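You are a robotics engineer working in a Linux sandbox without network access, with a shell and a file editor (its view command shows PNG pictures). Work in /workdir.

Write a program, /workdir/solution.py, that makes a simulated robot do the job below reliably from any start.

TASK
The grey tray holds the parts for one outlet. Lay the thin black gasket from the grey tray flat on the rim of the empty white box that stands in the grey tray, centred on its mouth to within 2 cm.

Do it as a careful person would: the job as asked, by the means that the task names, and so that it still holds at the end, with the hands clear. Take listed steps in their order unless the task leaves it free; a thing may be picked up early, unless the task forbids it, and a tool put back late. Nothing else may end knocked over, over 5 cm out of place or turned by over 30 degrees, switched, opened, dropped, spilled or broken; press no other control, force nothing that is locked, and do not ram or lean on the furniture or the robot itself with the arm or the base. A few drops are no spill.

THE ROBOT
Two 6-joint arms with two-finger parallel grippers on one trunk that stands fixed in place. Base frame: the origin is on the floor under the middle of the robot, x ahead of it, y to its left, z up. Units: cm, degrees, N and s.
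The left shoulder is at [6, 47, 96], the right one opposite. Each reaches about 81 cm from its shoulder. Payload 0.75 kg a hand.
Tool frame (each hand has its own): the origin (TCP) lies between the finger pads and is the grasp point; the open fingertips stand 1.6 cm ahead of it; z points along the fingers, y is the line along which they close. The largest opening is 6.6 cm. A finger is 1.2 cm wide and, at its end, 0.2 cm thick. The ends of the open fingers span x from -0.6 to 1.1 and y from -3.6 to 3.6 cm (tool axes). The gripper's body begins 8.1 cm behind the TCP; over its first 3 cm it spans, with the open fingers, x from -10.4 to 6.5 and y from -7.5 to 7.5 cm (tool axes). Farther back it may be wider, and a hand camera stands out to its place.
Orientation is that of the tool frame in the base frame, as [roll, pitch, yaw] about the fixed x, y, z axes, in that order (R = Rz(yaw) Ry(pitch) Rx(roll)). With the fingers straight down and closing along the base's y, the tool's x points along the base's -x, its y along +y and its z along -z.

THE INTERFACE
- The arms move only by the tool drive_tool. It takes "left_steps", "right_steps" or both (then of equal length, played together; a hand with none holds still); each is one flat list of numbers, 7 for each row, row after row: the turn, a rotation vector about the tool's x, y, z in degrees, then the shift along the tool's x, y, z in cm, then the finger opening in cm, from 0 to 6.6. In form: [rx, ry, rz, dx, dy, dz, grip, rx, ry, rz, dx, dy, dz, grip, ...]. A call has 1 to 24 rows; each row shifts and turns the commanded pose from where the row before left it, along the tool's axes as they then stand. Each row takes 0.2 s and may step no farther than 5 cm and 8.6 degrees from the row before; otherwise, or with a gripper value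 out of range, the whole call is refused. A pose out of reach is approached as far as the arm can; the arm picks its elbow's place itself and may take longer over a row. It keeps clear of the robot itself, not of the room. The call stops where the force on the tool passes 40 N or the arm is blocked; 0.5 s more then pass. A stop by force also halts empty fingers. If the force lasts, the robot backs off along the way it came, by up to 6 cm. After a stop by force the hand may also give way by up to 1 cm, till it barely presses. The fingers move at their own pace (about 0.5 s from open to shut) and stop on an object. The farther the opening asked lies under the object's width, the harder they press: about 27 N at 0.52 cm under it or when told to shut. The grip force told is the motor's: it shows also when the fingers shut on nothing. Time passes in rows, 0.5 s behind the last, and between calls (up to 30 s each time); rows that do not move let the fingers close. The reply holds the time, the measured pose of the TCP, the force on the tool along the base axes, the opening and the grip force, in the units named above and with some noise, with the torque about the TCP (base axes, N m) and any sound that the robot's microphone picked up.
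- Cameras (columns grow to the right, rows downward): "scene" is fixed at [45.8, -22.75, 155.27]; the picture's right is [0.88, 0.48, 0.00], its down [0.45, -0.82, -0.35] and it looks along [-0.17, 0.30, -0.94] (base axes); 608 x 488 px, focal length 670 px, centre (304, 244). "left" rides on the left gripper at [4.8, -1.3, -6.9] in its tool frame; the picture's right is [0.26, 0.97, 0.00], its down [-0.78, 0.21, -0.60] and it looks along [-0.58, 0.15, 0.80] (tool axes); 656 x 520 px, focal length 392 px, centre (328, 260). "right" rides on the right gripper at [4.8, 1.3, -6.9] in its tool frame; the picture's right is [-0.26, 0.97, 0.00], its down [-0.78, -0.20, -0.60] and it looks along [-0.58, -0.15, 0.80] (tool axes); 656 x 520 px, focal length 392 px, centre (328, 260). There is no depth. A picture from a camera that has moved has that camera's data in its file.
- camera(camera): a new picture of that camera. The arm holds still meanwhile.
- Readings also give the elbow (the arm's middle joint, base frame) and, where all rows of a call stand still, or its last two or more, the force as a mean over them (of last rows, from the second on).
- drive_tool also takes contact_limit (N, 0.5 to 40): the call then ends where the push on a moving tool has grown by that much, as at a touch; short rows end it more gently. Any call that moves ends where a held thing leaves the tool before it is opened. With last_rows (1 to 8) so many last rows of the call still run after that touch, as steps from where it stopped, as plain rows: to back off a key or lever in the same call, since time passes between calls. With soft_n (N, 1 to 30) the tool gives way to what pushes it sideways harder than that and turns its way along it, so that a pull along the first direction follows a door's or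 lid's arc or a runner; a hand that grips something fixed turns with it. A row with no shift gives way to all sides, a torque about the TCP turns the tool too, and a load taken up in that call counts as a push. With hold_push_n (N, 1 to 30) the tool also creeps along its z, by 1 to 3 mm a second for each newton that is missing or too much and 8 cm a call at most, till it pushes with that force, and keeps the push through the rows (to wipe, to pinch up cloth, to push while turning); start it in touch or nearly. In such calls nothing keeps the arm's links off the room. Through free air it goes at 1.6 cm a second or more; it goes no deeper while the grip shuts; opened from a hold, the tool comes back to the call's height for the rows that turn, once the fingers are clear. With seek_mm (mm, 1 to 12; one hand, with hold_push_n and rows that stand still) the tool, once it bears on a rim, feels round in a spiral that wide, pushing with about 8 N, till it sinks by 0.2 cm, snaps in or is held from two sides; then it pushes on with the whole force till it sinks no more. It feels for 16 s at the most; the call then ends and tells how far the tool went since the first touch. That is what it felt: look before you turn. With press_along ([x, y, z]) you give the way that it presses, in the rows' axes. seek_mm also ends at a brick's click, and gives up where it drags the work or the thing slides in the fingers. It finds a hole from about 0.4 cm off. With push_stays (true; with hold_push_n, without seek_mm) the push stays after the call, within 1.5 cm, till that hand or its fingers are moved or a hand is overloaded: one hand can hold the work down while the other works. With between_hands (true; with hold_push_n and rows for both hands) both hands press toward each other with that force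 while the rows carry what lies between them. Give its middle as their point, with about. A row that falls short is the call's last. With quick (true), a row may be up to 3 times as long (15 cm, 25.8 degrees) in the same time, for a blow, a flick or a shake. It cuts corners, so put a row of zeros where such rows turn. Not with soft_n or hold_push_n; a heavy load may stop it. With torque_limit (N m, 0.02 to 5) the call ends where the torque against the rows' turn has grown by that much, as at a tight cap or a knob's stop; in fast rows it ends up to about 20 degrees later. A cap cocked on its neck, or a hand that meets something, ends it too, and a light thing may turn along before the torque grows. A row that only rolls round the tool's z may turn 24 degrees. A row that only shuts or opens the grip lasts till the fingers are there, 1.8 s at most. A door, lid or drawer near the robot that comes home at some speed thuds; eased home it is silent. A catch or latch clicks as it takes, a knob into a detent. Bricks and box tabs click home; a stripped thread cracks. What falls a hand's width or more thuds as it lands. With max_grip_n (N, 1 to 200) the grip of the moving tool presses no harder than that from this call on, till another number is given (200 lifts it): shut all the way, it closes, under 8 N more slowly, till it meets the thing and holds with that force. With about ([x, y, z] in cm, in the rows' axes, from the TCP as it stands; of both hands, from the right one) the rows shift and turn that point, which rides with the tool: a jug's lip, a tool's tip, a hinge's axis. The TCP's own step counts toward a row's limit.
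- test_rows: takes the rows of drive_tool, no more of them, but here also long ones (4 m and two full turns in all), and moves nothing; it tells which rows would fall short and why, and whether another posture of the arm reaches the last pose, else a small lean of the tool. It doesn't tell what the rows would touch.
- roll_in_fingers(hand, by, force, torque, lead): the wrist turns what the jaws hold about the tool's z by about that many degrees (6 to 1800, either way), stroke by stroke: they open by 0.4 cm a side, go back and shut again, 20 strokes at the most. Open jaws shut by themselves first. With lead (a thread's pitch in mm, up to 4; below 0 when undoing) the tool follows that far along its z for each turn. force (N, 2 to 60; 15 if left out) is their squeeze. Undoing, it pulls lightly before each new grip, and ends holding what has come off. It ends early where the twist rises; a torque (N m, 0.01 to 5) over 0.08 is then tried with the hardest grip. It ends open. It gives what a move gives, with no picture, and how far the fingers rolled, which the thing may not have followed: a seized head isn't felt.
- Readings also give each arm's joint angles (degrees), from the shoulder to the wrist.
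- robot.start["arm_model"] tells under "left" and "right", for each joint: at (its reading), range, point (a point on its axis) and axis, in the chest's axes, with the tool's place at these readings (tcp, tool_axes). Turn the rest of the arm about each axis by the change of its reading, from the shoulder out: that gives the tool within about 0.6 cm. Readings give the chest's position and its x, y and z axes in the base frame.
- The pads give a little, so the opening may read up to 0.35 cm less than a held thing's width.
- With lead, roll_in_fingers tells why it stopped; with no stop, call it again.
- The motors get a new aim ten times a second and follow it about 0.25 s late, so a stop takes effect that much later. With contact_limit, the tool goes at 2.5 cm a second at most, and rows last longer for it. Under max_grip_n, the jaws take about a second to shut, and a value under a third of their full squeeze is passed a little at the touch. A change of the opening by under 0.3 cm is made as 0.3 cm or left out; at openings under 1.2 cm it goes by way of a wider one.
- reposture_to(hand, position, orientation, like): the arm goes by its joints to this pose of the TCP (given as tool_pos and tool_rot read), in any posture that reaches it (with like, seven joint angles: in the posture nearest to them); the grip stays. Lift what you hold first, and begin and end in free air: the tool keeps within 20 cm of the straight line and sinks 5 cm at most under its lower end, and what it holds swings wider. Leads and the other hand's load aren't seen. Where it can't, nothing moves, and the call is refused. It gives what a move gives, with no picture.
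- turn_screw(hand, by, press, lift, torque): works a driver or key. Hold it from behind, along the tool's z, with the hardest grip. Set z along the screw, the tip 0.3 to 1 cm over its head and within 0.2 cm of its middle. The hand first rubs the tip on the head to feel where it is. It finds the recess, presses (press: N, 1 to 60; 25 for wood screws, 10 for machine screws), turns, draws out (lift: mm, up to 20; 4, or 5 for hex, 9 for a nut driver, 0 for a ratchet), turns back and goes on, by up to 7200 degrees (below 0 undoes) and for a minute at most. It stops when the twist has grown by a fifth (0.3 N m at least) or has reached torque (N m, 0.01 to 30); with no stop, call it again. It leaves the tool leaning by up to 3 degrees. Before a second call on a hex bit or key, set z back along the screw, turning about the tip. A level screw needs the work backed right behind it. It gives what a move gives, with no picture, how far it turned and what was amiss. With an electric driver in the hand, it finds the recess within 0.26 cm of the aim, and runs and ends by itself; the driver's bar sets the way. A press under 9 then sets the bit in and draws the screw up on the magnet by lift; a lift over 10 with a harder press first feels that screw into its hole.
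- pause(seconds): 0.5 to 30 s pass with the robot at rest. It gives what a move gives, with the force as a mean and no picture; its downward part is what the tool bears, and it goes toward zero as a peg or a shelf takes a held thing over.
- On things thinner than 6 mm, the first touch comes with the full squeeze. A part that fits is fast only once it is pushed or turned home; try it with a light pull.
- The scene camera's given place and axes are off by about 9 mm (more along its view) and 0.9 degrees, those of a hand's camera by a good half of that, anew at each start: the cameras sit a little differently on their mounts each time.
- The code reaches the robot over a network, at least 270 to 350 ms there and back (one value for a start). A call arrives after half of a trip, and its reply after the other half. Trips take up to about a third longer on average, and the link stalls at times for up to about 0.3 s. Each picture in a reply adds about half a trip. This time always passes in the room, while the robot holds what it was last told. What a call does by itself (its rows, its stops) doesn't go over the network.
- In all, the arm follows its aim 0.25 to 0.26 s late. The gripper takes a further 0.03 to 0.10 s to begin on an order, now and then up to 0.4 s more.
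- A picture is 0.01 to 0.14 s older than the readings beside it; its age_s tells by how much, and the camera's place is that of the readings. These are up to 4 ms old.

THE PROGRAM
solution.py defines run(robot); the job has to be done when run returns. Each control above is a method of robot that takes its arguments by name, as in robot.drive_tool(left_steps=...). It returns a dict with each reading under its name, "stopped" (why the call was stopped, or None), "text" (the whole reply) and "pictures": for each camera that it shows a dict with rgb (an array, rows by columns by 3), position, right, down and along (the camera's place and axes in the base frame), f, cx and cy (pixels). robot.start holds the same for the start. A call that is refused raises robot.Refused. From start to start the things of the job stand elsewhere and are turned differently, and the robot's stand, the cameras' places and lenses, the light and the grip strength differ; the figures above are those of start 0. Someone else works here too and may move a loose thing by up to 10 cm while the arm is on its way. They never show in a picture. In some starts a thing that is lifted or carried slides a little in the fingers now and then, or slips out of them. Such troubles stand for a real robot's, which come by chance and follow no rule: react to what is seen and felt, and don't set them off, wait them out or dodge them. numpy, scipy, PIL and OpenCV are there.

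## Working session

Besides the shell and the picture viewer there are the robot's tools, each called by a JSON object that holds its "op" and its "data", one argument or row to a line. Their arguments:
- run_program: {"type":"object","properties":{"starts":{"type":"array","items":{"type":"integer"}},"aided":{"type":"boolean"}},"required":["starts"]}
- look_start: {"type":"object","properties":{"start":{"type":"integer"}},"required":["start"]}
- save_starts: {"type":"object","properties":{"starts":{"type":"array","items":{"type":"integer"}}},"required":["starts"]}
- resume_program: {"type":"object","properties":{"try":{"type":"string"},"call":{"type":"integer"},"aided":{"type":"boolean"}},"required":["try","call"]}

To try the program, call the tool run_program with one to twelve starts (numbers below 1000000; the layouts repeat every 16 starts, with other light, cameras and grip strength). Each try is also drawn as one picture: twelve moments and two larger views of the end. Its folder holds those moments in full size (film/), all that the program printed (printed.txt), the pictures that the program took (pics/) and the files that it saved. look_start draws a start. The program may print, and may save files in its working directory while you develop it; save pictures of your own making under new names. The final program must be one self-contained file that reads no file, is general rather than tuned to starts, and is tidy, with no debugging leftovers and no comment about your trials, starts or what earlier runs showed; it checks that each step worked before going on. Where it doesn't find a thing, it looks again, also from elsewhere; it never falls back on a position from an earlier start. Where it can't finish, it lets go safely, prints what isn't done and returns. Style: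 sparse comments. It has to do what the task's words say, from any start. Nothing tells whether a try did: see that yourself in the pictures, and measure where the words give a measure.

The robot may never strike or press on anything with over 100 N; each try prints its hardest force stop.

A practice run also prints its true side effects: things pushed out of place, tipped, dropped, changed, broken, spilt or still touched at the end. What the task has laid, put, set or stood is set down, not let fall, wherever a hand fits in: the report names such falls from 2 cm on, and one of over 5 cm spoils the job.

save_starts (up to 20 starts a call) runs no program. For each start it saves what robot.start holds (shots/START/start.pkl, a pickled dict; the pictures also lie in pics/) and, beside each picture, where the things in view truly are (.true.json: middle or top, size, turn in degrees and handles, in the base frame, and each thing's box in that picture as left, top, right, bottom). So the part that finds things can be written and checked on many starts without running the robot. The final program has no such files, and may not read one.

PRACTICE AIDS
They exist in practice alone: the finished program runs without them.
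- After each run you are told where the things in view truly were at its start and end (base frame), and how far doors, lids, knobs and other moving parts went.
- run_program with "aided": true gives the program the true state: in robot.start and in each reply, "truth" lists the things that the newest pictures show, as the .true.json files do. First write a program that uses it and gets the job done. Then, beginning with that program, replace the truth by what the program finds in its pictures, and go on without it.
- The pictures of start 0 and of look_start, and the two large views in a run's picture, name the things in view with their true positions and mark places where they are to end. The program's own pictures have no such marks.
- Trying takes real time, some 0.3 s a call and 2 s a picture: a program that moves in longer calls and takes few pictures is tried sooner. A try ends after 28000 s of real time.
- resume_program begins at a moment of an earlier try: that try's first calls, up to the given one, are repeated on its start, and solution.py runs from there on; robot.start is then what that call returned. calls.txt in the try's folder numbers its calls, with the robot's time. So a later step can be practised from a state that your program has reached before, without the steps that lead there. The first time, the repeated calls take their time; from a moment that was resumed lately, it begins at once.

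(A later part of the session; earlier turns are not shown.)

View /workdir/pics/z.png

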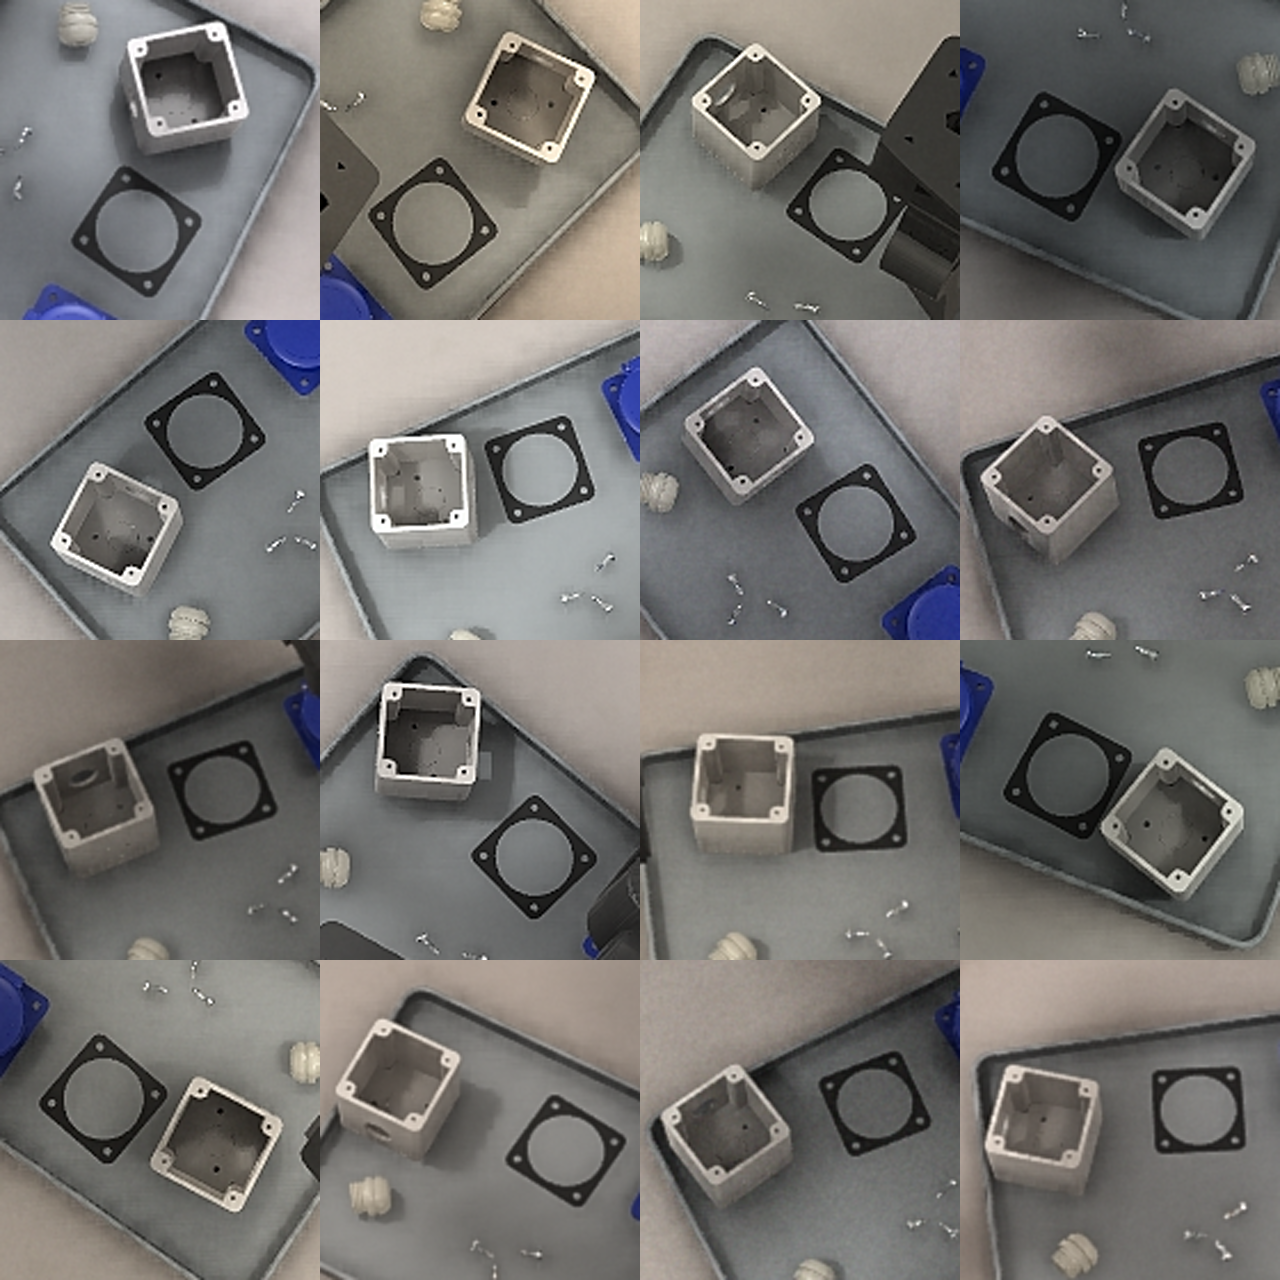

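```bash
cd /workdir; cat > solution.py <<'EOF'
import numpy as np, pickle
from scipy.spatial.transform import Rotation as Rot

def pose(r,h):
    return np.array(r[h+'_tool_pos']), Rot.from_euler('xyz',r[h+'_tool_rot'],degrees=True).as_matrix()

class Arm:
    def __init__(s,robot,h):
        s.robot=robot; s.h=h; s.r=robot.start; s.p,s.R=pose(s.r,h); s.g=6.6; s.log=[]
    def go(s,p,R,g=None,step=2.5,settle=1,**kw):
        g=s.g if g is None else g
        rv=Rot.from_matrix(s.R.T@R).as_rotvec(degrees=True)
        n=int(max(1,np.ceil(np.linalg.norm(p-s.p)/step),np.ceil(np.linalg.norm(rv)/7)))
        rows=[];Rc=s.R
        for i in range(n):
            rows+=list(rv/n)+list(Rc.T@(p-s.p)/n)+[g]
            Rc=Rc@Rot.from_rotvec(rv/n,degrees=True).as_matrix()
        rows+=[0,0,0,0,0,0,g]*settle
        s.r=s.robot.drive_tool(**{s.h+'_steps':[float(x) for x in rows]},**kw)
        s.p,s.R,s.g=np.array(p,float),R,g
        pm,Rm=pose(s.r,s.h)
        print('t',s.r['time'],'cmd',np.round(p,2),'err',np.round(pm-p,2),np.round(Rot.from_matrix(Rm@R.T).as_rotvec(degrees=True),1),'F',s.r[s.h+'_force'],'g',s.r[s.h+'_grip_width'],s.r[s.h+'_grip_force'],s.r['stopped'],list(s.r['pictures']))
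    def look(s,c=None):
        r=s.robot.camera(camera=c or s.h); s.log.append(r); return r

def run(robot):
    T=robot.start['truth']
    print(type(T))
    if isinstance(T,dict): T=T['things']
    g=[x for x in T if x['name']=='gasket' and x['centre'][0]<56][0]
    c=np.array(g['centre']); yaw=(g['yaw']+45)%90-45
    a=Arm(robot,'right')
    u=np.array([np.cos(np.radians(yaw)),np.sin(np.radians(yaw)),0])
    z=np.array([0,0,-1.]); y=-u
    R=np.column_stack([np.cross(y,z),y,z])
    w=c-2.27*u; w[2]=78.3+1.6
    up=np.array([0,0,1.])
    a.go(w+12*up,R); print(a.r['text']); r=a.look(); print(r['text']); a.look('scene')
    a.go(w+6*up,R); a.look()
    a.go(w+6*up,R,0); a.go(w+6*up,R,0); a.look()
    a.go(w+3*up,R,2.4); a.look()
    a.go(w+1.5*up,R,2.4); a.look()
    for h in (1.2,.9,.6,.3,0,-.3,-.6):
        a.go(w+h*up,R,2.4,settle=2)
    a.look()
    a.go(a.p,R,0,settle=3); print(a.r['text']); a.look()
    a.go(w+2*up,R,step=.5); a.look()
    a.go(w+5*up,R,step=.5); a.look(); a.look('scene')
    print([x for x in a.log[-2]['truth'] if x['name']=='gasket'])
    a.go(w+0.3*up,R,step=.5)
    a.go(a.p,R,2)
    a.go(w+8*up,R);a.look()
    pickle.dump(a.log,open('log.pkl','wb'))
EOF
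```

```text
(no output)
```

{"op": "run_program", "data": {
  "starts": [1],
  "aided": true
}}

```text
start 1: the program ran to its end; ended at 38 s after 31 calls; force stops 0; side effects: none; picture: runs/002_start1/film.png
truly, at the start (base frame, cm): gasket middle [42.7, -10.6, 78.4], turned -96.0 degrees; socket box rim top [41.5, -3.0, 82.5], turned -159.0 degrees; cable gland middle [35.1, -2.8, 79.2], turned 125.0 degrees; socket box middle [41.5, -3.0, 80.4], turned -159.0 degrees; socket lid middle [42.4, -17.8, 81.8], turned to -0.0 degrees (shut 0.0, open 115.0); lidded socket middle [42.6, -17.8, 80.1], turned -90.0 degrees; screw middle [35.5, -9.3, 78.5], turned 158.0 degrees; screw middle [36.5, -11.6, 78.5], turned -2.0 degrees; screw middle [34.5, -10.5, 78.5], turned -87.0 degrees; grey parts tray middle [39.0, -10.6, 78.7], turned -90.0 degrees; cross-head screwdriver middle [57.0, 13.4, 79.2], turned -96.0 degrees; gasket carton front flap middle [67.8, 7.3, 85.8], turned to 8.0 degrees (shut -90.0, open 8.0); socket lid middle [60.1, 26.2, 80.5], turned to -0.0 degrees (shut 0.0, open 115.0); socket with one screw standing middle [60.0, 29.5, 80.5], turned -100.0 degrees; gland carton front flap middle [68.2, 22.6, 85.7], turned to 11.0 degrees (shut -90.0, open 11.0); gasket carton right flap middle [71.5, 0.1, 85.5], turned to 0.0 degrees (shut -90.0, open 0.0)
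truly, at the end (base frame, cm): gasket middle [43.3, -11.4, 78.4], turned -92.0 degrees; socket box rim top [41.0, -3.1, 82.5], turned -159.0 degrees; socket lid middle [42.0, -17.9, 81.8], turned to -0.0 degrees (shut 0.0, open 115.0); grey parts tray middle [38.6, -10.7, 78.7], turned -90.0 degrees; screw middle [36.2, -11.5, 78.5], turned -146.0 degrees; lidded socket middle [42.2, -17.9, 80.1], turned -90.0 degrees; screw middle [35.2, -9.4, 78.5], turned 168.0 degrees; screw middle [34.2, -10.7, 78.5], turned -173.0 degrees; socket box middle [41.0, -3.1, 80.4], turned -159.0 degrees; cable gland middle [34.8, -2.9, 79.2], turned 126.0 degrees; cross-head screwdriver middle [57.0, 13.4, 79.2], turned -96.0 degrees; gasket carton right flap middle [71.5, 0.1, 85.5], turned to 0.0 degrees (shut -90.0, open 0.0); gasket carton front flap middle [67.8, 7.3, 85.8], turned to 8.0 degrees (shut -90.0, open 8.0); gasket middle [71.4, 3.8, 78.8], turned -59.0 degrees; socket lid middle [60.1, 26.2, 80.5], turned to -0.0 degrees (shut 0.0, open 115.0); gasket middle [72.6, 4.2, 78.6], turned -118.0 degrees
truly, parts that move: socket lid turns from 0 (shut) to 115 (open) degrees: -0 at the start, -0 to -0 on the way, -0 at the end; gasket carton front flap turns from -90 (shut) to 8 (open) degrees: 8 at the start, 8 to 8 on the way, 8 at the end; socket lid turns from 0 (shut) to 115 (open) degrees: -0 at the start, -0 to -0 on the way, -0 at the end; gland carton front flap turns from -90 (shut) to 11 (open) degrees: 11 at the start, 11 to 11 on the way, 11 at the end; gasket carton right flap turns from -90 (shut) to 0 (open) degrees: 0 at the start, 0 to 0 on the way, 0 at the end; socket lid turns from 0 (shut) to 115 (open) degrees: -0 at the start, -0 to -0 on the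 way, -0 at the end; socket lid turns from 0 (shut) to 115 (open) degrees: -0 at the start, -0 to -0 on the way, -0 at the end
 0.15 0.67] [ 0.1 -0.4 -0.1] F [1.5, 0.7, 5.1] g 2.4 0.1 None []
t 18.6 cmd [ 40.44 -10.36  80.2 ] err [0.23 0.18 0.65] [ 0.1 -0.4 -0.1] F [3.1, 1.9, 5.2] g 2.4 0.1 None []
t 20.0 cmd [ 40.44 -10.36  79.9 ] err [0.27 0.2  0.64] [ 0.2 -0.4 -0.1] F [2.9, 3.0, 4.8] g 2.4 0.1 None []
t 21.4 cmd [ 40.44 -10.36  79.6 ] err [0.25 0.18 0.6 ] [ 0.1 -0.3 -0.1] F [2.2, 2.4, 5.7] g 2.4 0.0 None []
t 22.8 cmd [ 40.44 -10.36  79.3 ] err [0.28 0.21 0.67] [ 0.2 -0.4 -0.1] F [3.3, 2.8, 5.9] g 2.4 0.2 None []
t 25.0 cmd [ 40.44 -10.36  79.3 ] err [0.34 0.22 0.64] [ 0.4 -0.8 -0.1] F [9.5, 9.8, 9.5] g 0.42 33.4 None []
time: 25.0
left_tool_pos: [34.73, 6.8, 97.84]
left_tool_rot: [179.5, -0.4, 180.0]
left_force: [1.2, -0.8, 0.2]
left_mean force: [0.86, -1.35, 0.46]
left_wrist_torque: [0.13, -0.02, 0.04]
left_grip_width: 6.6
left_grip_force: 0.1
left_joint angles: [54.4, 28.8, 0.0, 64.2, 0.1, 87.6, 54.3]
left_elbow: [17.39, 31.0, 119.43]
right_tool_pos: [40.78, -10.14, 79.94]
right_tool_rot: [-179.2, 0.5, -96.1]
right_force: [9.5, 9.8, 9.5]
right_mean force: [8.5, 9.03, 9.0]
right_wrist_torque: [-0.45, 0.35, 0.02]
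right_grip_width: 0.42
right_grip_force: 33.4
right_joint angles: [46.8, 41.2, 0.0, 78.2, -0.4, 59.8, -37.0]
right_elbow: [22.6, -29.3, 114.59]
right joints allow a turn about the tool's z of: [210.0, -130.0]
chest position: [-0.02, -0.01, 96.0]
chest axes: [[1.0, 0.0, 0.0002], [0.0, 1.0, 0.0], [-0.0002, 0.0, 1.0]]
t 27.7 cmd [ 40.44 -10.36  81.9 ] err [-0.2  -0.35 -1.5 ] [-1.1  0.6 -0.1] F [7.4, 7.1, -7.5] g 0.42 33.0 None []
t 30.3 cmd [ 40.44 -10.36  84.9 ] err [-0.24 -0.39 -1.75] [-1.5  1.  -0.1] F [-2.0, -2.6, -7.9] g 0.42 32.9 None []
[{'name': 'gasket', 'centre': [42.8, -12.0, 81.9], 'size': [5.0, 5.0, 0.1], 'yaw': -92.0, 'tilt': 2, 'foot_top_z': [81.7, 82.1]}, {'name': 'gasket', 'centre': [71.4, 3.8, 78.8], 'size': [5.0, 5.0, 0.1], 'yaw': -59.0, 'tilt': 2, 'foot_top_z': [78.7, 79.0]}, {'name': 'gasket', 'centre': [72.6, 4.2, 78.6], 'size': [5.0, 5.0, 0.1], 'yaw': -118.0, 'tilt': 1, 'foot_top_z': [78.5, 78.7]}, {'name': 'gasket', 'centre': [72.2, 6.3, 78.5], 'size': [5.0, 5.0, 0.1], 'yaw': -70.0, 'tilt': 0, 'foot_top_z': [78.4, 78.5]}]
t 34.2 cmd [ 40.44 -10.36  80.2 ] err [0.3 0.2 0.7] [ 0.4 -0.7 -0.1] F [2.9, 2.6, 5.7] g 0.42 33.2 None []
t 35.6 cmd [ 40.44 -10.36  80.2 ] err [0.22 0.14 0.6 ] [ 0.3 -0.6 -0. ] F [4.0, 3.3, 4.8] g 2.02 0.0 None []
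t 37.4 cmd [ 40.44 -10.36  87.9 ] err [-0.21 -0.29 -1.72] [-1.5  1.1 -0.1] F [-1.8, -2.2, -8.7] g 2.02 0.1 None []
```

```bash
cd /workdir; ls runs/002_start1 runs/002_start1/pics | head -60; grep '^t ' runs/002_start1/printed.txt | head -12; cat > mont.py <<'EOF'
import sys,cv2,numpy as np,glob
def mont(files,out,cols=3,w=492):
    ims=[]
    for f in files:
        im=cv2.imread(f) if isinstance(f,str) else f
        im=cv2.resize(im,(w,int(w*520/656)),interpolation=cv2.INTER_AREA)
        if isinstance(f,str): cv2.putText(im,f.split('/')[-1][:-4],(5,18),0,.55,(0,255,0),1)
        ims.append(im)
    while len(ims)%cols: ims.append(ims[0]*0)
    cv2.imwrite(out,np.vstack([np.hstack(ims[i:i+cols]) for i in range(0,len(ims),cols)]))
if __name__=='__main__':
    mont(sys.argv[3:],'pics/m.png',int(sys.argv[1]),int(sys.argv[2]))
EOF
python3 mont.py 3 492 $(ls runs/002_start1/pics/*.png | grep -v 000_)
```

```text
runs/002_start1:
calls.txt
film
film.png
log.pkl
pics
printed.txt
solution.py

runs/002_start1/pics:
000_left.json
000_left.png
000_right.json
000_right.png
000_scene.json
000_scene.png
002_right.json
002_right.png
003_scene.json
003_scene.png
005_right.json
005_right.png
009_right.json
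009_right.png
011_right.json
011_right.png
013_right.json
013_right.png
023_right.json
023_right.png
026_right.json
026_right.png
028_right.json
028_right.png
031_right.json
031_right.png
032_scene.json
032_scene.png
037_right.json
037_right.png
t 3.3 cmd [ 40.44 -10.36  91.9 ] err [ 0.06 -0.17  0.17] [-0.1 -0.2 -0.3] F [-14.0, -15.8, -3.3] g 6.6 0.1 None []
t 5.8 cmd [ 40.44 -10.36  85.9 ] err [0.23 0.09 0.64] [ 0.1 -0.4 -0.2] F [3.7, 3.8, 6.2] g 6.6 0.1 None []
t 7.8 cmd [ 40.44 -10.36  85.9 ] err [0.19 0.04 0.38] [ 0.1 -0.5 -0.2] F [-3.0, -4.6, 2.8] g 0.0 24.2 None []
t 9.0 cmd [ 40.44 -10.36  85.9 ] err [0.18 0.04 0.36] [ 0.2 -0.4 -0.2] F [-3.8, -3.6, 2.4] g 0.0 23.8 None []
t 10.9 cmd [ 40.44 -10.36  82.9 ] err [0.3  0.18 0.63] [ 0.2 -0.4 -0.1] F [4.1, 3.3, 5.4] g 2.4 0.1 None []
t 12.5 cmd [ 40.44 -10.36  81.4 ] err [0.29 0.21 0.62] [ 0.2 -0.4 -0.1] F [4.6, 2.8, 5.9] g 2.4 0.1 None []
t 14.4 cmd [ 40.44 -10.36  81.1 ] err [0.27 0.18 0.52] [ 0.1 -0.3 -0.1] F [2.2, 1.8, 5.2] g 2.4 0.1 None []
t 15.8 cmd [ 40.44 -10.36  80.8 ] err [0.24 0.14 0.61] [ 0.1 -0.4 -0.1] F [1.9, 1.9, 5.1] g 2.4 0.0 None []
t 17.2 cmd [ 40.44 -10.36  80.5 ] err [0.22 0.15 0.67] [ 0.1 -0.4 -0.1] F [1.5, 0.7, 5.1] g 2.4 0.1 None []
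t 18.6 cmd [ 40.44 -10.36  80.2 ] err [0.23 0.18 0.65] [ 0.1 -0.4 -0.1] F [3.1, 1.9, 5.2] g 2.4 0.1 None []
t 20.0 cmd [ 40.44 -10.36  79.9 ] err [0.27 0.2  0.64] [ 0.2 -0.4 -0.1] F [2.9, 3.0, 4.8] g 2.4 0.1 None []
t 21.4 cmd [ 40.44 -10.36  79.6 ] err [0.25 0.18 0.6 ] [ 0.1 -0.3 -0.1] F [2.2, 2.4, 5.7] g 2.4 0.0 None []
```

View /workdir/pics/m.png

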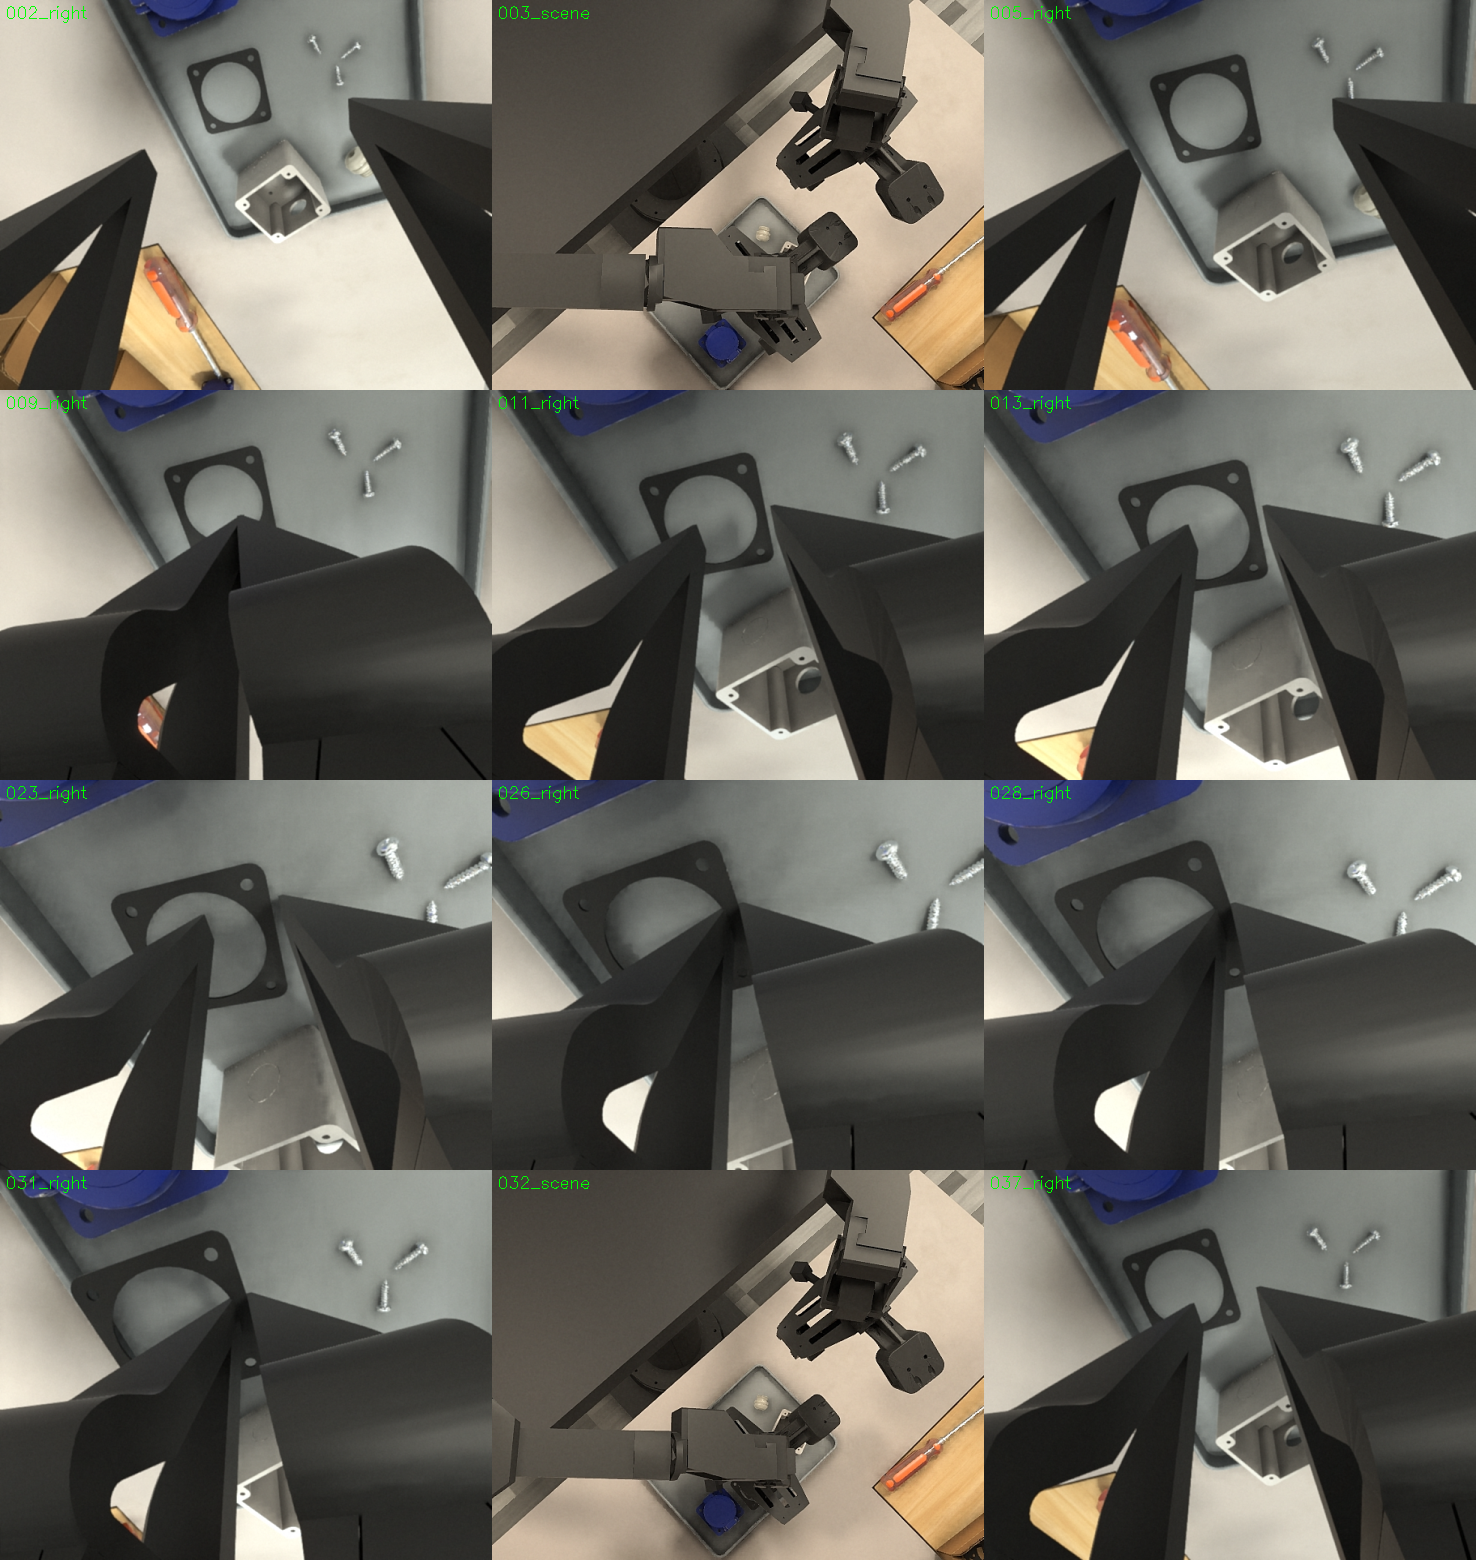

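```bash
cd /workdir; cat runs/002_start1/calls.txt | head -5 | cut -c1-250; python3 -c "
import cv2,numpy as np
a=cv2.imread('runs/002_start1/pics/005_right.png')[50:420,200:500]
b=cv2.imread('runs/002_start1/pics/023_right.png')[50:420,130:430]
b=(255*(b/255.)**.6).astype('u1')
cv2.imwrite('pics/z.png',cv2.resize(np.hstack([a,b]),None,fx=2.5,fy=2.5,interpolation=cv2.INTER_CUBIC))"
```

```text
1 3.3 s drive_tool
2 3.6 s camera
3 4.0 s camera
4 5.8 s drive_tool
5 6.1 s camera
```

View /workdir/pics/z.png

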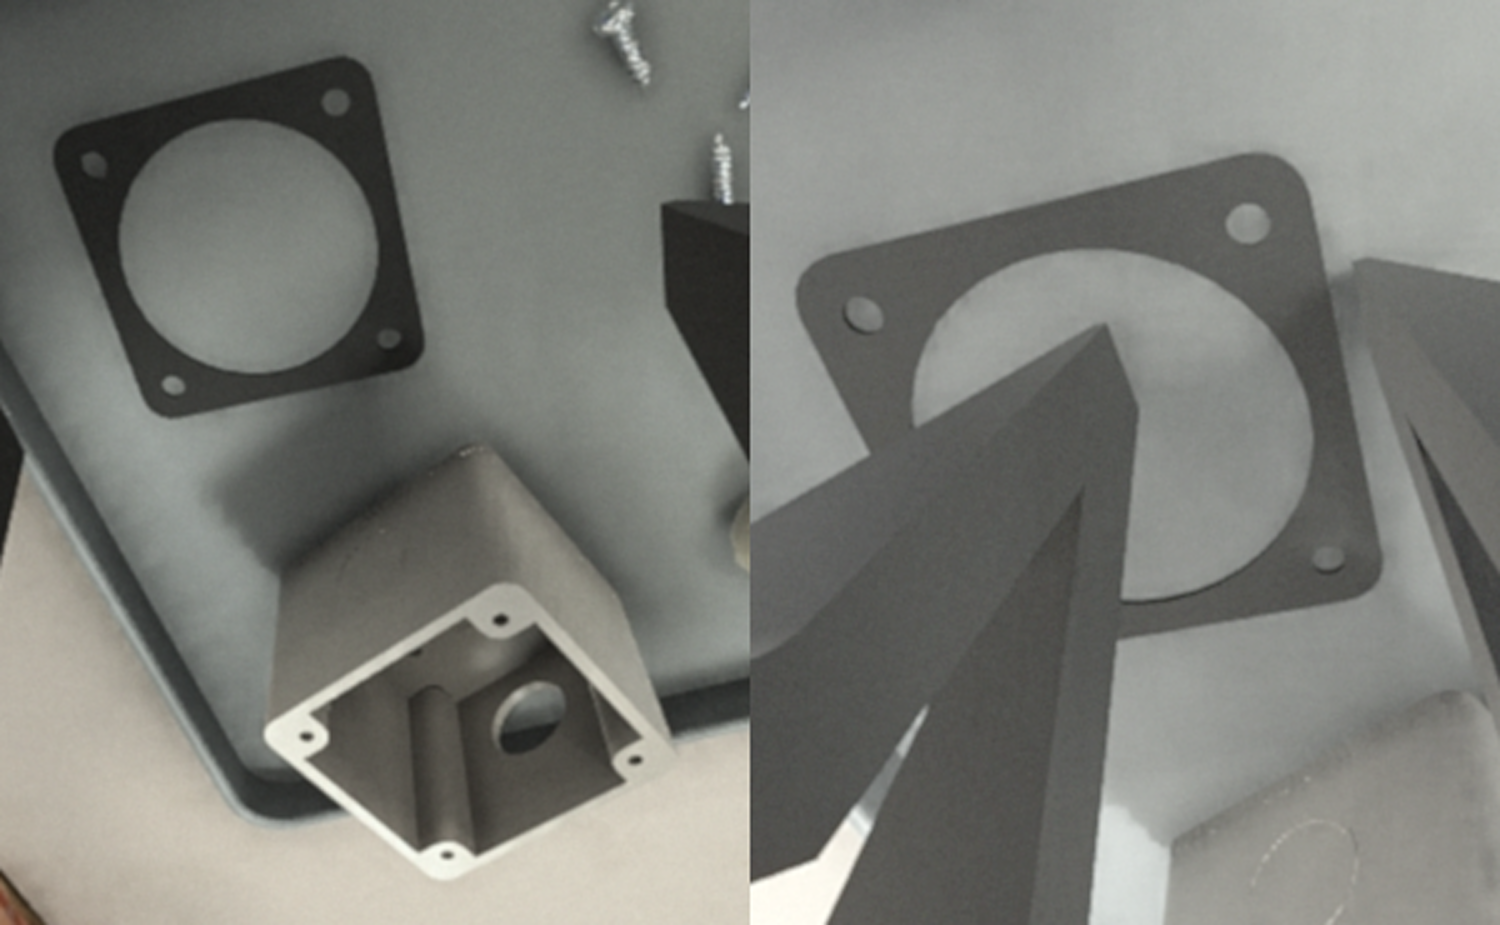

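```bash
cd /workdir; python3 -c "
import cv2,numpy as np
im=cv2.imread('runs/002_start1/pics/005_right.png')
out=[]
for pts in ([(94,164),(336,102),(389,338),(173.5,385)],[(306.5,737),(500.5,619.5),(635.5,760.5),(447,855.5)]):
    p=(np.array(pts)+.5)/2.5-.5+[200,50]
    q=np.array([(-1.9,-1.9),(1.9,-1.9),(1.9,1.9),(-1.9,1.9)])*100+300
    H=cv2.getPerspectiveTransform(p.astype('f4'),q.astype('f4'))
    w=cv2.warpPerspective(im,H,(600,600),flags=cv2.INTER_CUBIC)
    for k in range(0,600,50): w[k,::4]=(0,0,255); w[::4,k]=(0,0,255)
    out.append(w)
cv2.imwrite('pics/z.png',np.hstack(out))"
```

```text
(no output)
```

View /workdir/pics/z.png

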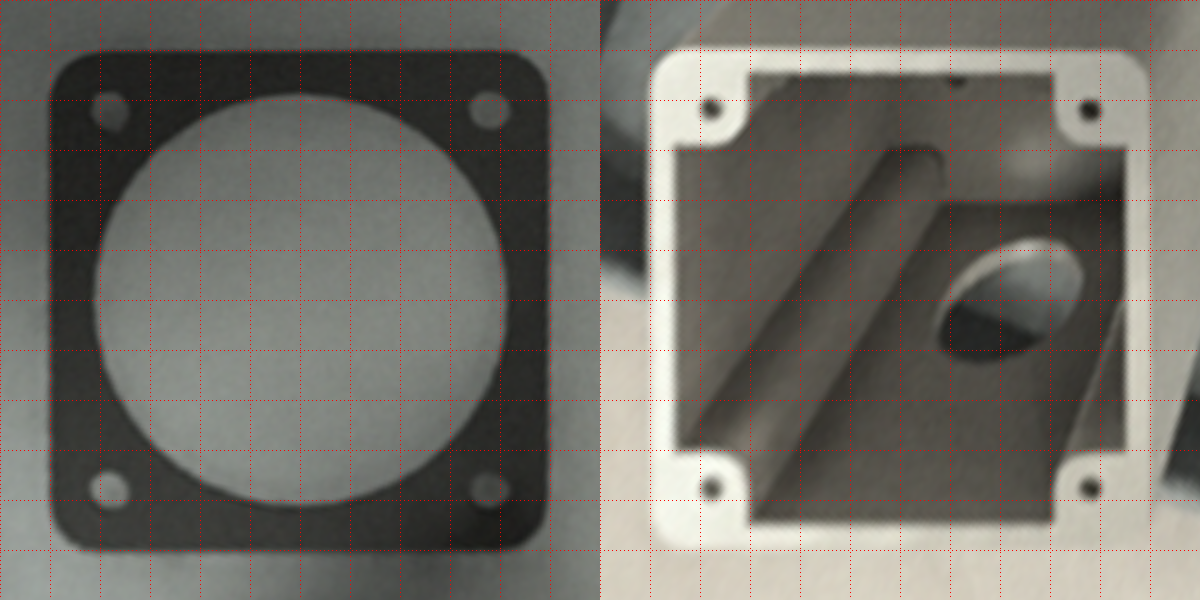

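```bash
cd /workdir; cat > kin.py <<'EOF'
import numpy as np
from scipy.spatial.transform import Rotation

UP = np.array([0.0, 0.0, 1.0])
JOINTS = [0, 1, 3, 4, 5, 6]

def rot(vector):
    return Rotation.from_rotvec(vector, degrees=True).as_matrix()

def rotvec(matrix):
    return Rotation.from_matrix(matrix).as_rotvec(degrees=True)

def frame(turn=(0, 0, 0), at=(0, 0, 0)):
    pose = np.eye(4)
    pose[:3, :3] = rot(turn) if np.ndim(turn) == 1 else turn
    pose[:3, 3] = at
    return pose

def inv(pose):
    return frame(pose[:3, :3].T, -pose[:3, :3].T @ pose[:3, 3])

def tool_pose(reply, hand):
    turn = Rotation.from_euler("xyz", reply[hand + "_tool_rot"], degrees=True)
    return frame(turn.as_matrix(), reply[hand + "_tool_pos"])

class Chain:
    def __init__(self, start, hand):
        model = start["arm_model"][hand]
        chest = np.array(start["chest axes"]).T
        self.home = np.array(model["at"])[JOINTS]
        self.limits = np.array(model["range"])[JOINTS]
        self.points = np.array(model["point"])[JOINTS] @ chest.T + start["chest position"]
        axes = np.array(model["axis"])[JOINTS] @ chest.T
        self.axes = axes / np.linalg.norm(axes, axis=1, keepdims=True)
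        self.tool = frame(rotvec(chest @ np.array(model["tool_axes"]).T), chest @ model["tcp"] + start["chest position"])

    def forward(self, angles):
        pose, points, axes = np.eye(4), [], []
        for turn, point, axis in zip(rot(self.axes * (angles - self.home)[:, None]), self.points, self.axes):
            points.append(pose[:3, :3] @ point + pose[:3, 3])
            axes.append(pose[:3, :3] @ axis)
            pose = pose @ frame(turn, point - turn @ point)
        return pose @ self.tool, np.array(points), np.array(axes)

    def solve(self, goal, angles):
        angles = np.array(angles, float)
        for _ in range(40):
            pose, points, axes = self.forward(angles)
            miss = np.r_[goal[:3, 3] - pose[:3, 3], 0.3 * rotvec(goal[:3, :3] @ pose[:3, :3].T)]
            if np.abs(miss).max() < 2e-3:
                return angles
            jacobian = np.hstack([np.radians(np.cross(axes, pose[:3, 3] - points)), 0.3 * axes]).T
            step = np.linalg.solve(jacobian.T @ jacobian + 1e-5 * np.eye(6), jacobian.T @ miss)
            angles += step * min(1.0, 15 / np.abs(step).max())
        return None
EOF
cat kin.py > solution.py; cat >> solution.py <<'EOF'
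import pickle
class Arm:
    def __init__(s,robot,h,log):
        s.robot=robot; s.h=h; s.r=robot.start; s.T=tool_pose(s.r,h); s.g=6.6; s.log=log
    def go(s,T,g=None,step=2.5,settle=1,**kw):
        g=s.g if g is None else g
        rv=rotvec(s.T[:3,:3].T@T[:3,:3]); d=T[:3,3]-s.T[:3,3]
        n=int(max(1,np.ceil(np.linalg.norm(d)/step),np.ceil(np.linalg.norm(rv)/7)))
        n=min(n,22)
        rows=[];Rc=s.T[:3,:3]
        for i in range(n):
            rows+=list(rv/n)+list(Rc.T@d/n)+[g]
            Rc=Rc@rot(rv/n)
        rows+=[0,0,0,0,0,0,g]*settle
        s.r=s.robot.drive_tool(**{s.h+'_steps':[float(x) for x in rows]},**kw)
        s.T,s.g=T,g
        s.log.append(('go',s.h,T,s.r,n))
    def look(s,c=None):
        r=s.robot.camera(camera=c or s.h); s.log.append(('look',s.h,s.T,r,0)); return r

def run(robot):
    T=robot.start['truth']
    g=[x for x in T if x['name']=='gasket' and x['centre'][0]<56][0]
    c=np.array(g['centre']); yaw=(g['yaw']+45)%90-45
    log=[('start',None,None,robot.start,0)]
    rng=np.random.default_rng(int(c[0]*10+c[1]*10+1000))
    for h in ('right','left'):
        a=Arm(robot,h,log); T0=a.T
        sg=1 if h=='right' else -1
        u=np.array([np.cos(np.radians(yaw)),np.sin(np.radians(yaw)),0])
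        z=-UP; y=-u*sg
        R=np.column_stack([np.cross(y,z),y,z])@rot([0,-10,0])
        w=c-2.27*u; w[2]=78.3+1.6
        if h=='right':
            b=Arm(robot,'left',log); T=b.T.copy(); T[1,3]=35; b.go(T)
        else: a=b
        a.go(frame(R,w+12*UP)); a.look()
        for k in range(7):
            d=np.r_[rng.uniform(-2,3),rng.uniform(-2,2),rng.uniform(7,10)]
            Rk=rot([0,0,rng.uniform(-35,35)])@R
            a.go(frame(Rk,w+d),[6.6,5,3.5,2.4,1.6,6.6,6.6][k],step=1); a.look()
            for j in range(3):
                d=d+rng.uniform(-1,1,3)*[1.5,1.5,1]; d[2]=max(d[2],7)
                a.go(frame(rot(rng.uniform(-3,3,3))@Rk,w+d),step=.5)
            if k==3:
                r=robot.pause(seconds=5); log.append(('pause',h,a.T,r,0))
                a.go(a.T,settle=10)
        T=T0.copy(); T[1,3]=-35*sg; a.go(frame(R,w+16*UP)); a.go(T)
    pickle.dump(log,open('log.pkl','wb'))
EOF
```

```text
(no output)
```

{"op": "run_program", "data": {
  "starts": [7,8],
  "aided": true
}}

```text
start 7: the program ran to its end; ended at 143 s after 83 calls; force stops 1, the hardest at 40 N; side effects: none; picture: runs/003_start7/film.png
truly, at the start (base frame, cm): gasket middle [42.7, -0.6, 78.4], turned -96.0 degrees; socket box rim top [43.1, 6.9, 82.5], turned -151.0 degrees; socket lid middle [42.4, -7.8, 81.8], turned to -0.0 degrees (shut 0.0, open 115.0); lidded socket middle [42.6, -7.8, 80.1], turned -90.0 degrees; screw middle [34.3, -4.9, 78.5], turned 88.0 degrees; cable gland middle [35.1, 7.2, 79.2], turned 125.0 degrees; screw middle [36.5, -1.6, 78.5], turned -2.0 degrees; socket box middle [43.1, 6.9, 80.4], turned -151.0 degrees; screw middle [34.5, -0.5, 78.5], turned -87.0 degrees; screw middle [35.5, 0.7, 78.5],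 turned 158.0 degrees; grey parts tray middle [39.0, -0.6, 78.7], turned -90.0 degrees; cross-head screwdriver middle [57.0, 23.4, 79.2], turned -96.0 degrees; socket lid middle [60.1, 36.2, 80.5], turned to -0.0 degrees (shut 0.0, open 115.0); gasket carton front flap middle [67.8, 17.3, 85.8], turned to 8.0 degrees (shut -90.0, open 8.0); gasket middle [60.0, 37.4, 80.5], turned -99.0 degrees; lidded socket middle [59.9, 37.9, 80.5], turned -105.0 degrees
truly, at the end (base frame, cm): gasket middle [42.7, -0.6, 78.4], turned -96.0 degrees; socket box rim top [43.1, 6.9, 82.5], turned -151.0 degrees; socket lid middle [42.4, -7.8, 81.8], turned to -0.0 degrees (shut 0.0, open 115.0); parts scale tare button middle [53.9, -52.0, 79.9], slid to -0.0 (shut 0.0, open 0.2); lidded socket middle [42.6, -7.8, 80.1], turned -90.0 degrees; cable gland middle [35.1, 7.2, 79.2], turned 125.0 degrees; cross-head screwdriver middle [57.0, 23.4, 79.2], turned -96.0 degrees; screw middle [34.3, -4.9, 78.5], turned 88.0 degrees; socket box middle [43.1, 6.9, 80.4], turned -151.0 degrees; gland carton front flap middle [68.2, 32.6, 85.7], turned to 11.0 degrees (shut -90.0, open 11.0); parts scale middle [62.5, -46.5, 78.9], turned -90.0 degrees; screw middle [36.5, -1.6, 78.5], turned -2.0 degrees; screw middle [34.5, -0.5, 78.5], turned -87.0 degrees; grey parts tray middle [39.0, -0.6, 78.7], turned -90.0 degrees; screw middle [35.5, 0.7, 78.5], turned 158.0 degrees; gasket carton front flap middle [67.8, 17.3, 85.8], turned to 8.0 degrees (shut -90.0, open 8.0)
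truly, parts that move: socket lid turns from 0 (shut) to 115 (open) degrees: -0 at the start, -0 to -0 on the way, -0 at the end; socket lid turns from 0 (shut) to 115 (open) degrees: -0 at the start, -0 to -0 on the way, -0 at the end; gasket carton front flap turns from -90 (shut) to 8 (open) degrees: 8 at the start, 8 to 8 on the way, 8 at the end; gasket carton right flap turns from -90 (shut) to 0 (open) degrees: 0 at the start, 0 to 0 on the way, 0 at the end; gland carton front flap turns from -90 (shut) to 11 (open) degrees: 11 at the start, 11 to 11 on the way, 11 at the end; screw carton front flap turns from -90 (shut) to 5 (open) degrees: 5 at the start, 5 to 5 on the way, 5 at the end; socket lid turns from 0 (shut) to 115 (open) degrees: -0 at the start, -0 to -0 on the way, -0 at the end; parts scale tare button slides from 0 (shut) to 2 (open) mm: -0 at the start, -0 to -0 on the way, -0 at the end

start 8: the program ran to its end; ended at 141 s after 83 calls; force stops 0; side effects: none; picture: runs/003_start8/film.png
truly, at the start (base frame, cm): gasket middle [42.7, -0.6, 78.4], turned -96.0 degrees; socket box rim top [43.6, 6.2, 82.5], turned 88.0 degrees; socket lid middle [42.4, -7.8, 81.8], turned to -0.0 degrees (shut 0.0, open 115.0); screw middle [34.3, -4.9, 78.5], turned 88.0 degrees; lidded socket middle [42.6, -7.8, 80.1], turned -90.0 degrees; screw middle [36.5, -1.6, 78.5], turned -2.0 degrees; screw middle [34.5, -0.5, 78.5], turned -87.0 degrees; screw middle [35.5, 0.7, 78.5], turned 158.0 degrees; grey parts tray middle [39.0, -0.6, 78.7], turned -90.0 degrees; cable gland middle [35.1, 7.2, 79.2], turned 125.0 degrees; socket box middle [43.6, 6.2, 80.4], turned 88.0 degrees; cross-head screwdriver middle [57.0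, 23.4, 79.2], turned -96.0 degrees; gasket carton front flap middle [67.8, 17.3, 85.8], turned to 8.0 degrees (shut -90.0, open 8.0); socket lid middle [60.1, 36.2, 80.5], turned to -0.0 degrees (shut 0.0, open 115.0); socket with one screw standing middle [60.0, 39.5, 80.5], turned -100.0 degrees; gland carton front flap middle [68.2, 32.6, 85.7], turned to 11.0 degrees (shut -90.0, open 11.0)
truly, at the end (base frame, cm): gasket middle [42.7, -0.6, 78.4], turned -96.0 degrees; socket box rim top [43.6, 6.2, 82.5], turned 88.0 degrees; parts scale tare button middle [53.9, -52.0, 79.9], slid to -0.0 (shut 0.0, open 0.2); socket lid middle [42.4, -7.8, 81.8], turned to -0.0 degrees (shut 0.0, open 115.0); lidded socket middle [42.6, -7.8, 80.1], turned -90.0 degrees; cross-head screwdriver middle [57.0, 23.4, 79.2], turned -96.0 degrees; cable gland middle [35.1, 7.2, 79.2], turned 125.0 degrees; parts scale middle [62.5, -46.5, 78.9], turned -90.0 degrees; socket box middle [43.6, 6.2, 80.4], turned 88.0 degrees; screw middle [36.5, -1.6, 78.5], turned -2.0 degrees; screw middle [34.5, -0.5, 78.5], turned -87.0 degrees; grey parts tray middle [39.0, -0.6, 78.7], turned -90.0 degrees; gasket carton front flap middle [67.8, 17.3, 85.8], turned to 8.0 degrees (shut -90.0, open 8.0); screw middle [35.5, 0.7, 78.5], turned 158.0 degrees; gland carton middle [73.1, 32.6, 80.7], turned -89.0 degrees; gasket carton left flap middle [73.3, 22.6, 85.4], turned to -15.0 degrees (shut -90.0, open 0.0)
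truly, parts that move: socket lid turns from 0 (shut) to 115 (open) degrees: -0 at the start, -0 to -0 on the way, -0 at the end; gasket carton front flap turns from -90 (shut) to 8 (open) degrees: 8 at the start, 8 to 8 on the way, 8 at the end; socket lid turns from 0 (shut) to 115 (open) degrees: -0 at the start, -0 to -0 on the way, -0 at the end; gland carton front flap turns from -90 (shut) to 11 (open) degrees: 11 at the start, 11 to 11 on the way, 11 at the end; screw carton front flap turns from -90 (shut) to 5 (open) degrees: 5 at the start, 5 to 5 on the way, 5 at the end; gasket carton right flap turns from -90 (shut) to 0 (open) degrees: 0 at the start, 0 to 0 on the way, 0 at the end; gland carton left flap turns from -90 (shut) to 0 (open) degrees: -1 at the start, -1 to -1 on the way, -1 at the end; socket lid turns from 0 (shut) to 115 (open) degrees: -0 at the start, -0 to -0 on the way, -0 at the end
```

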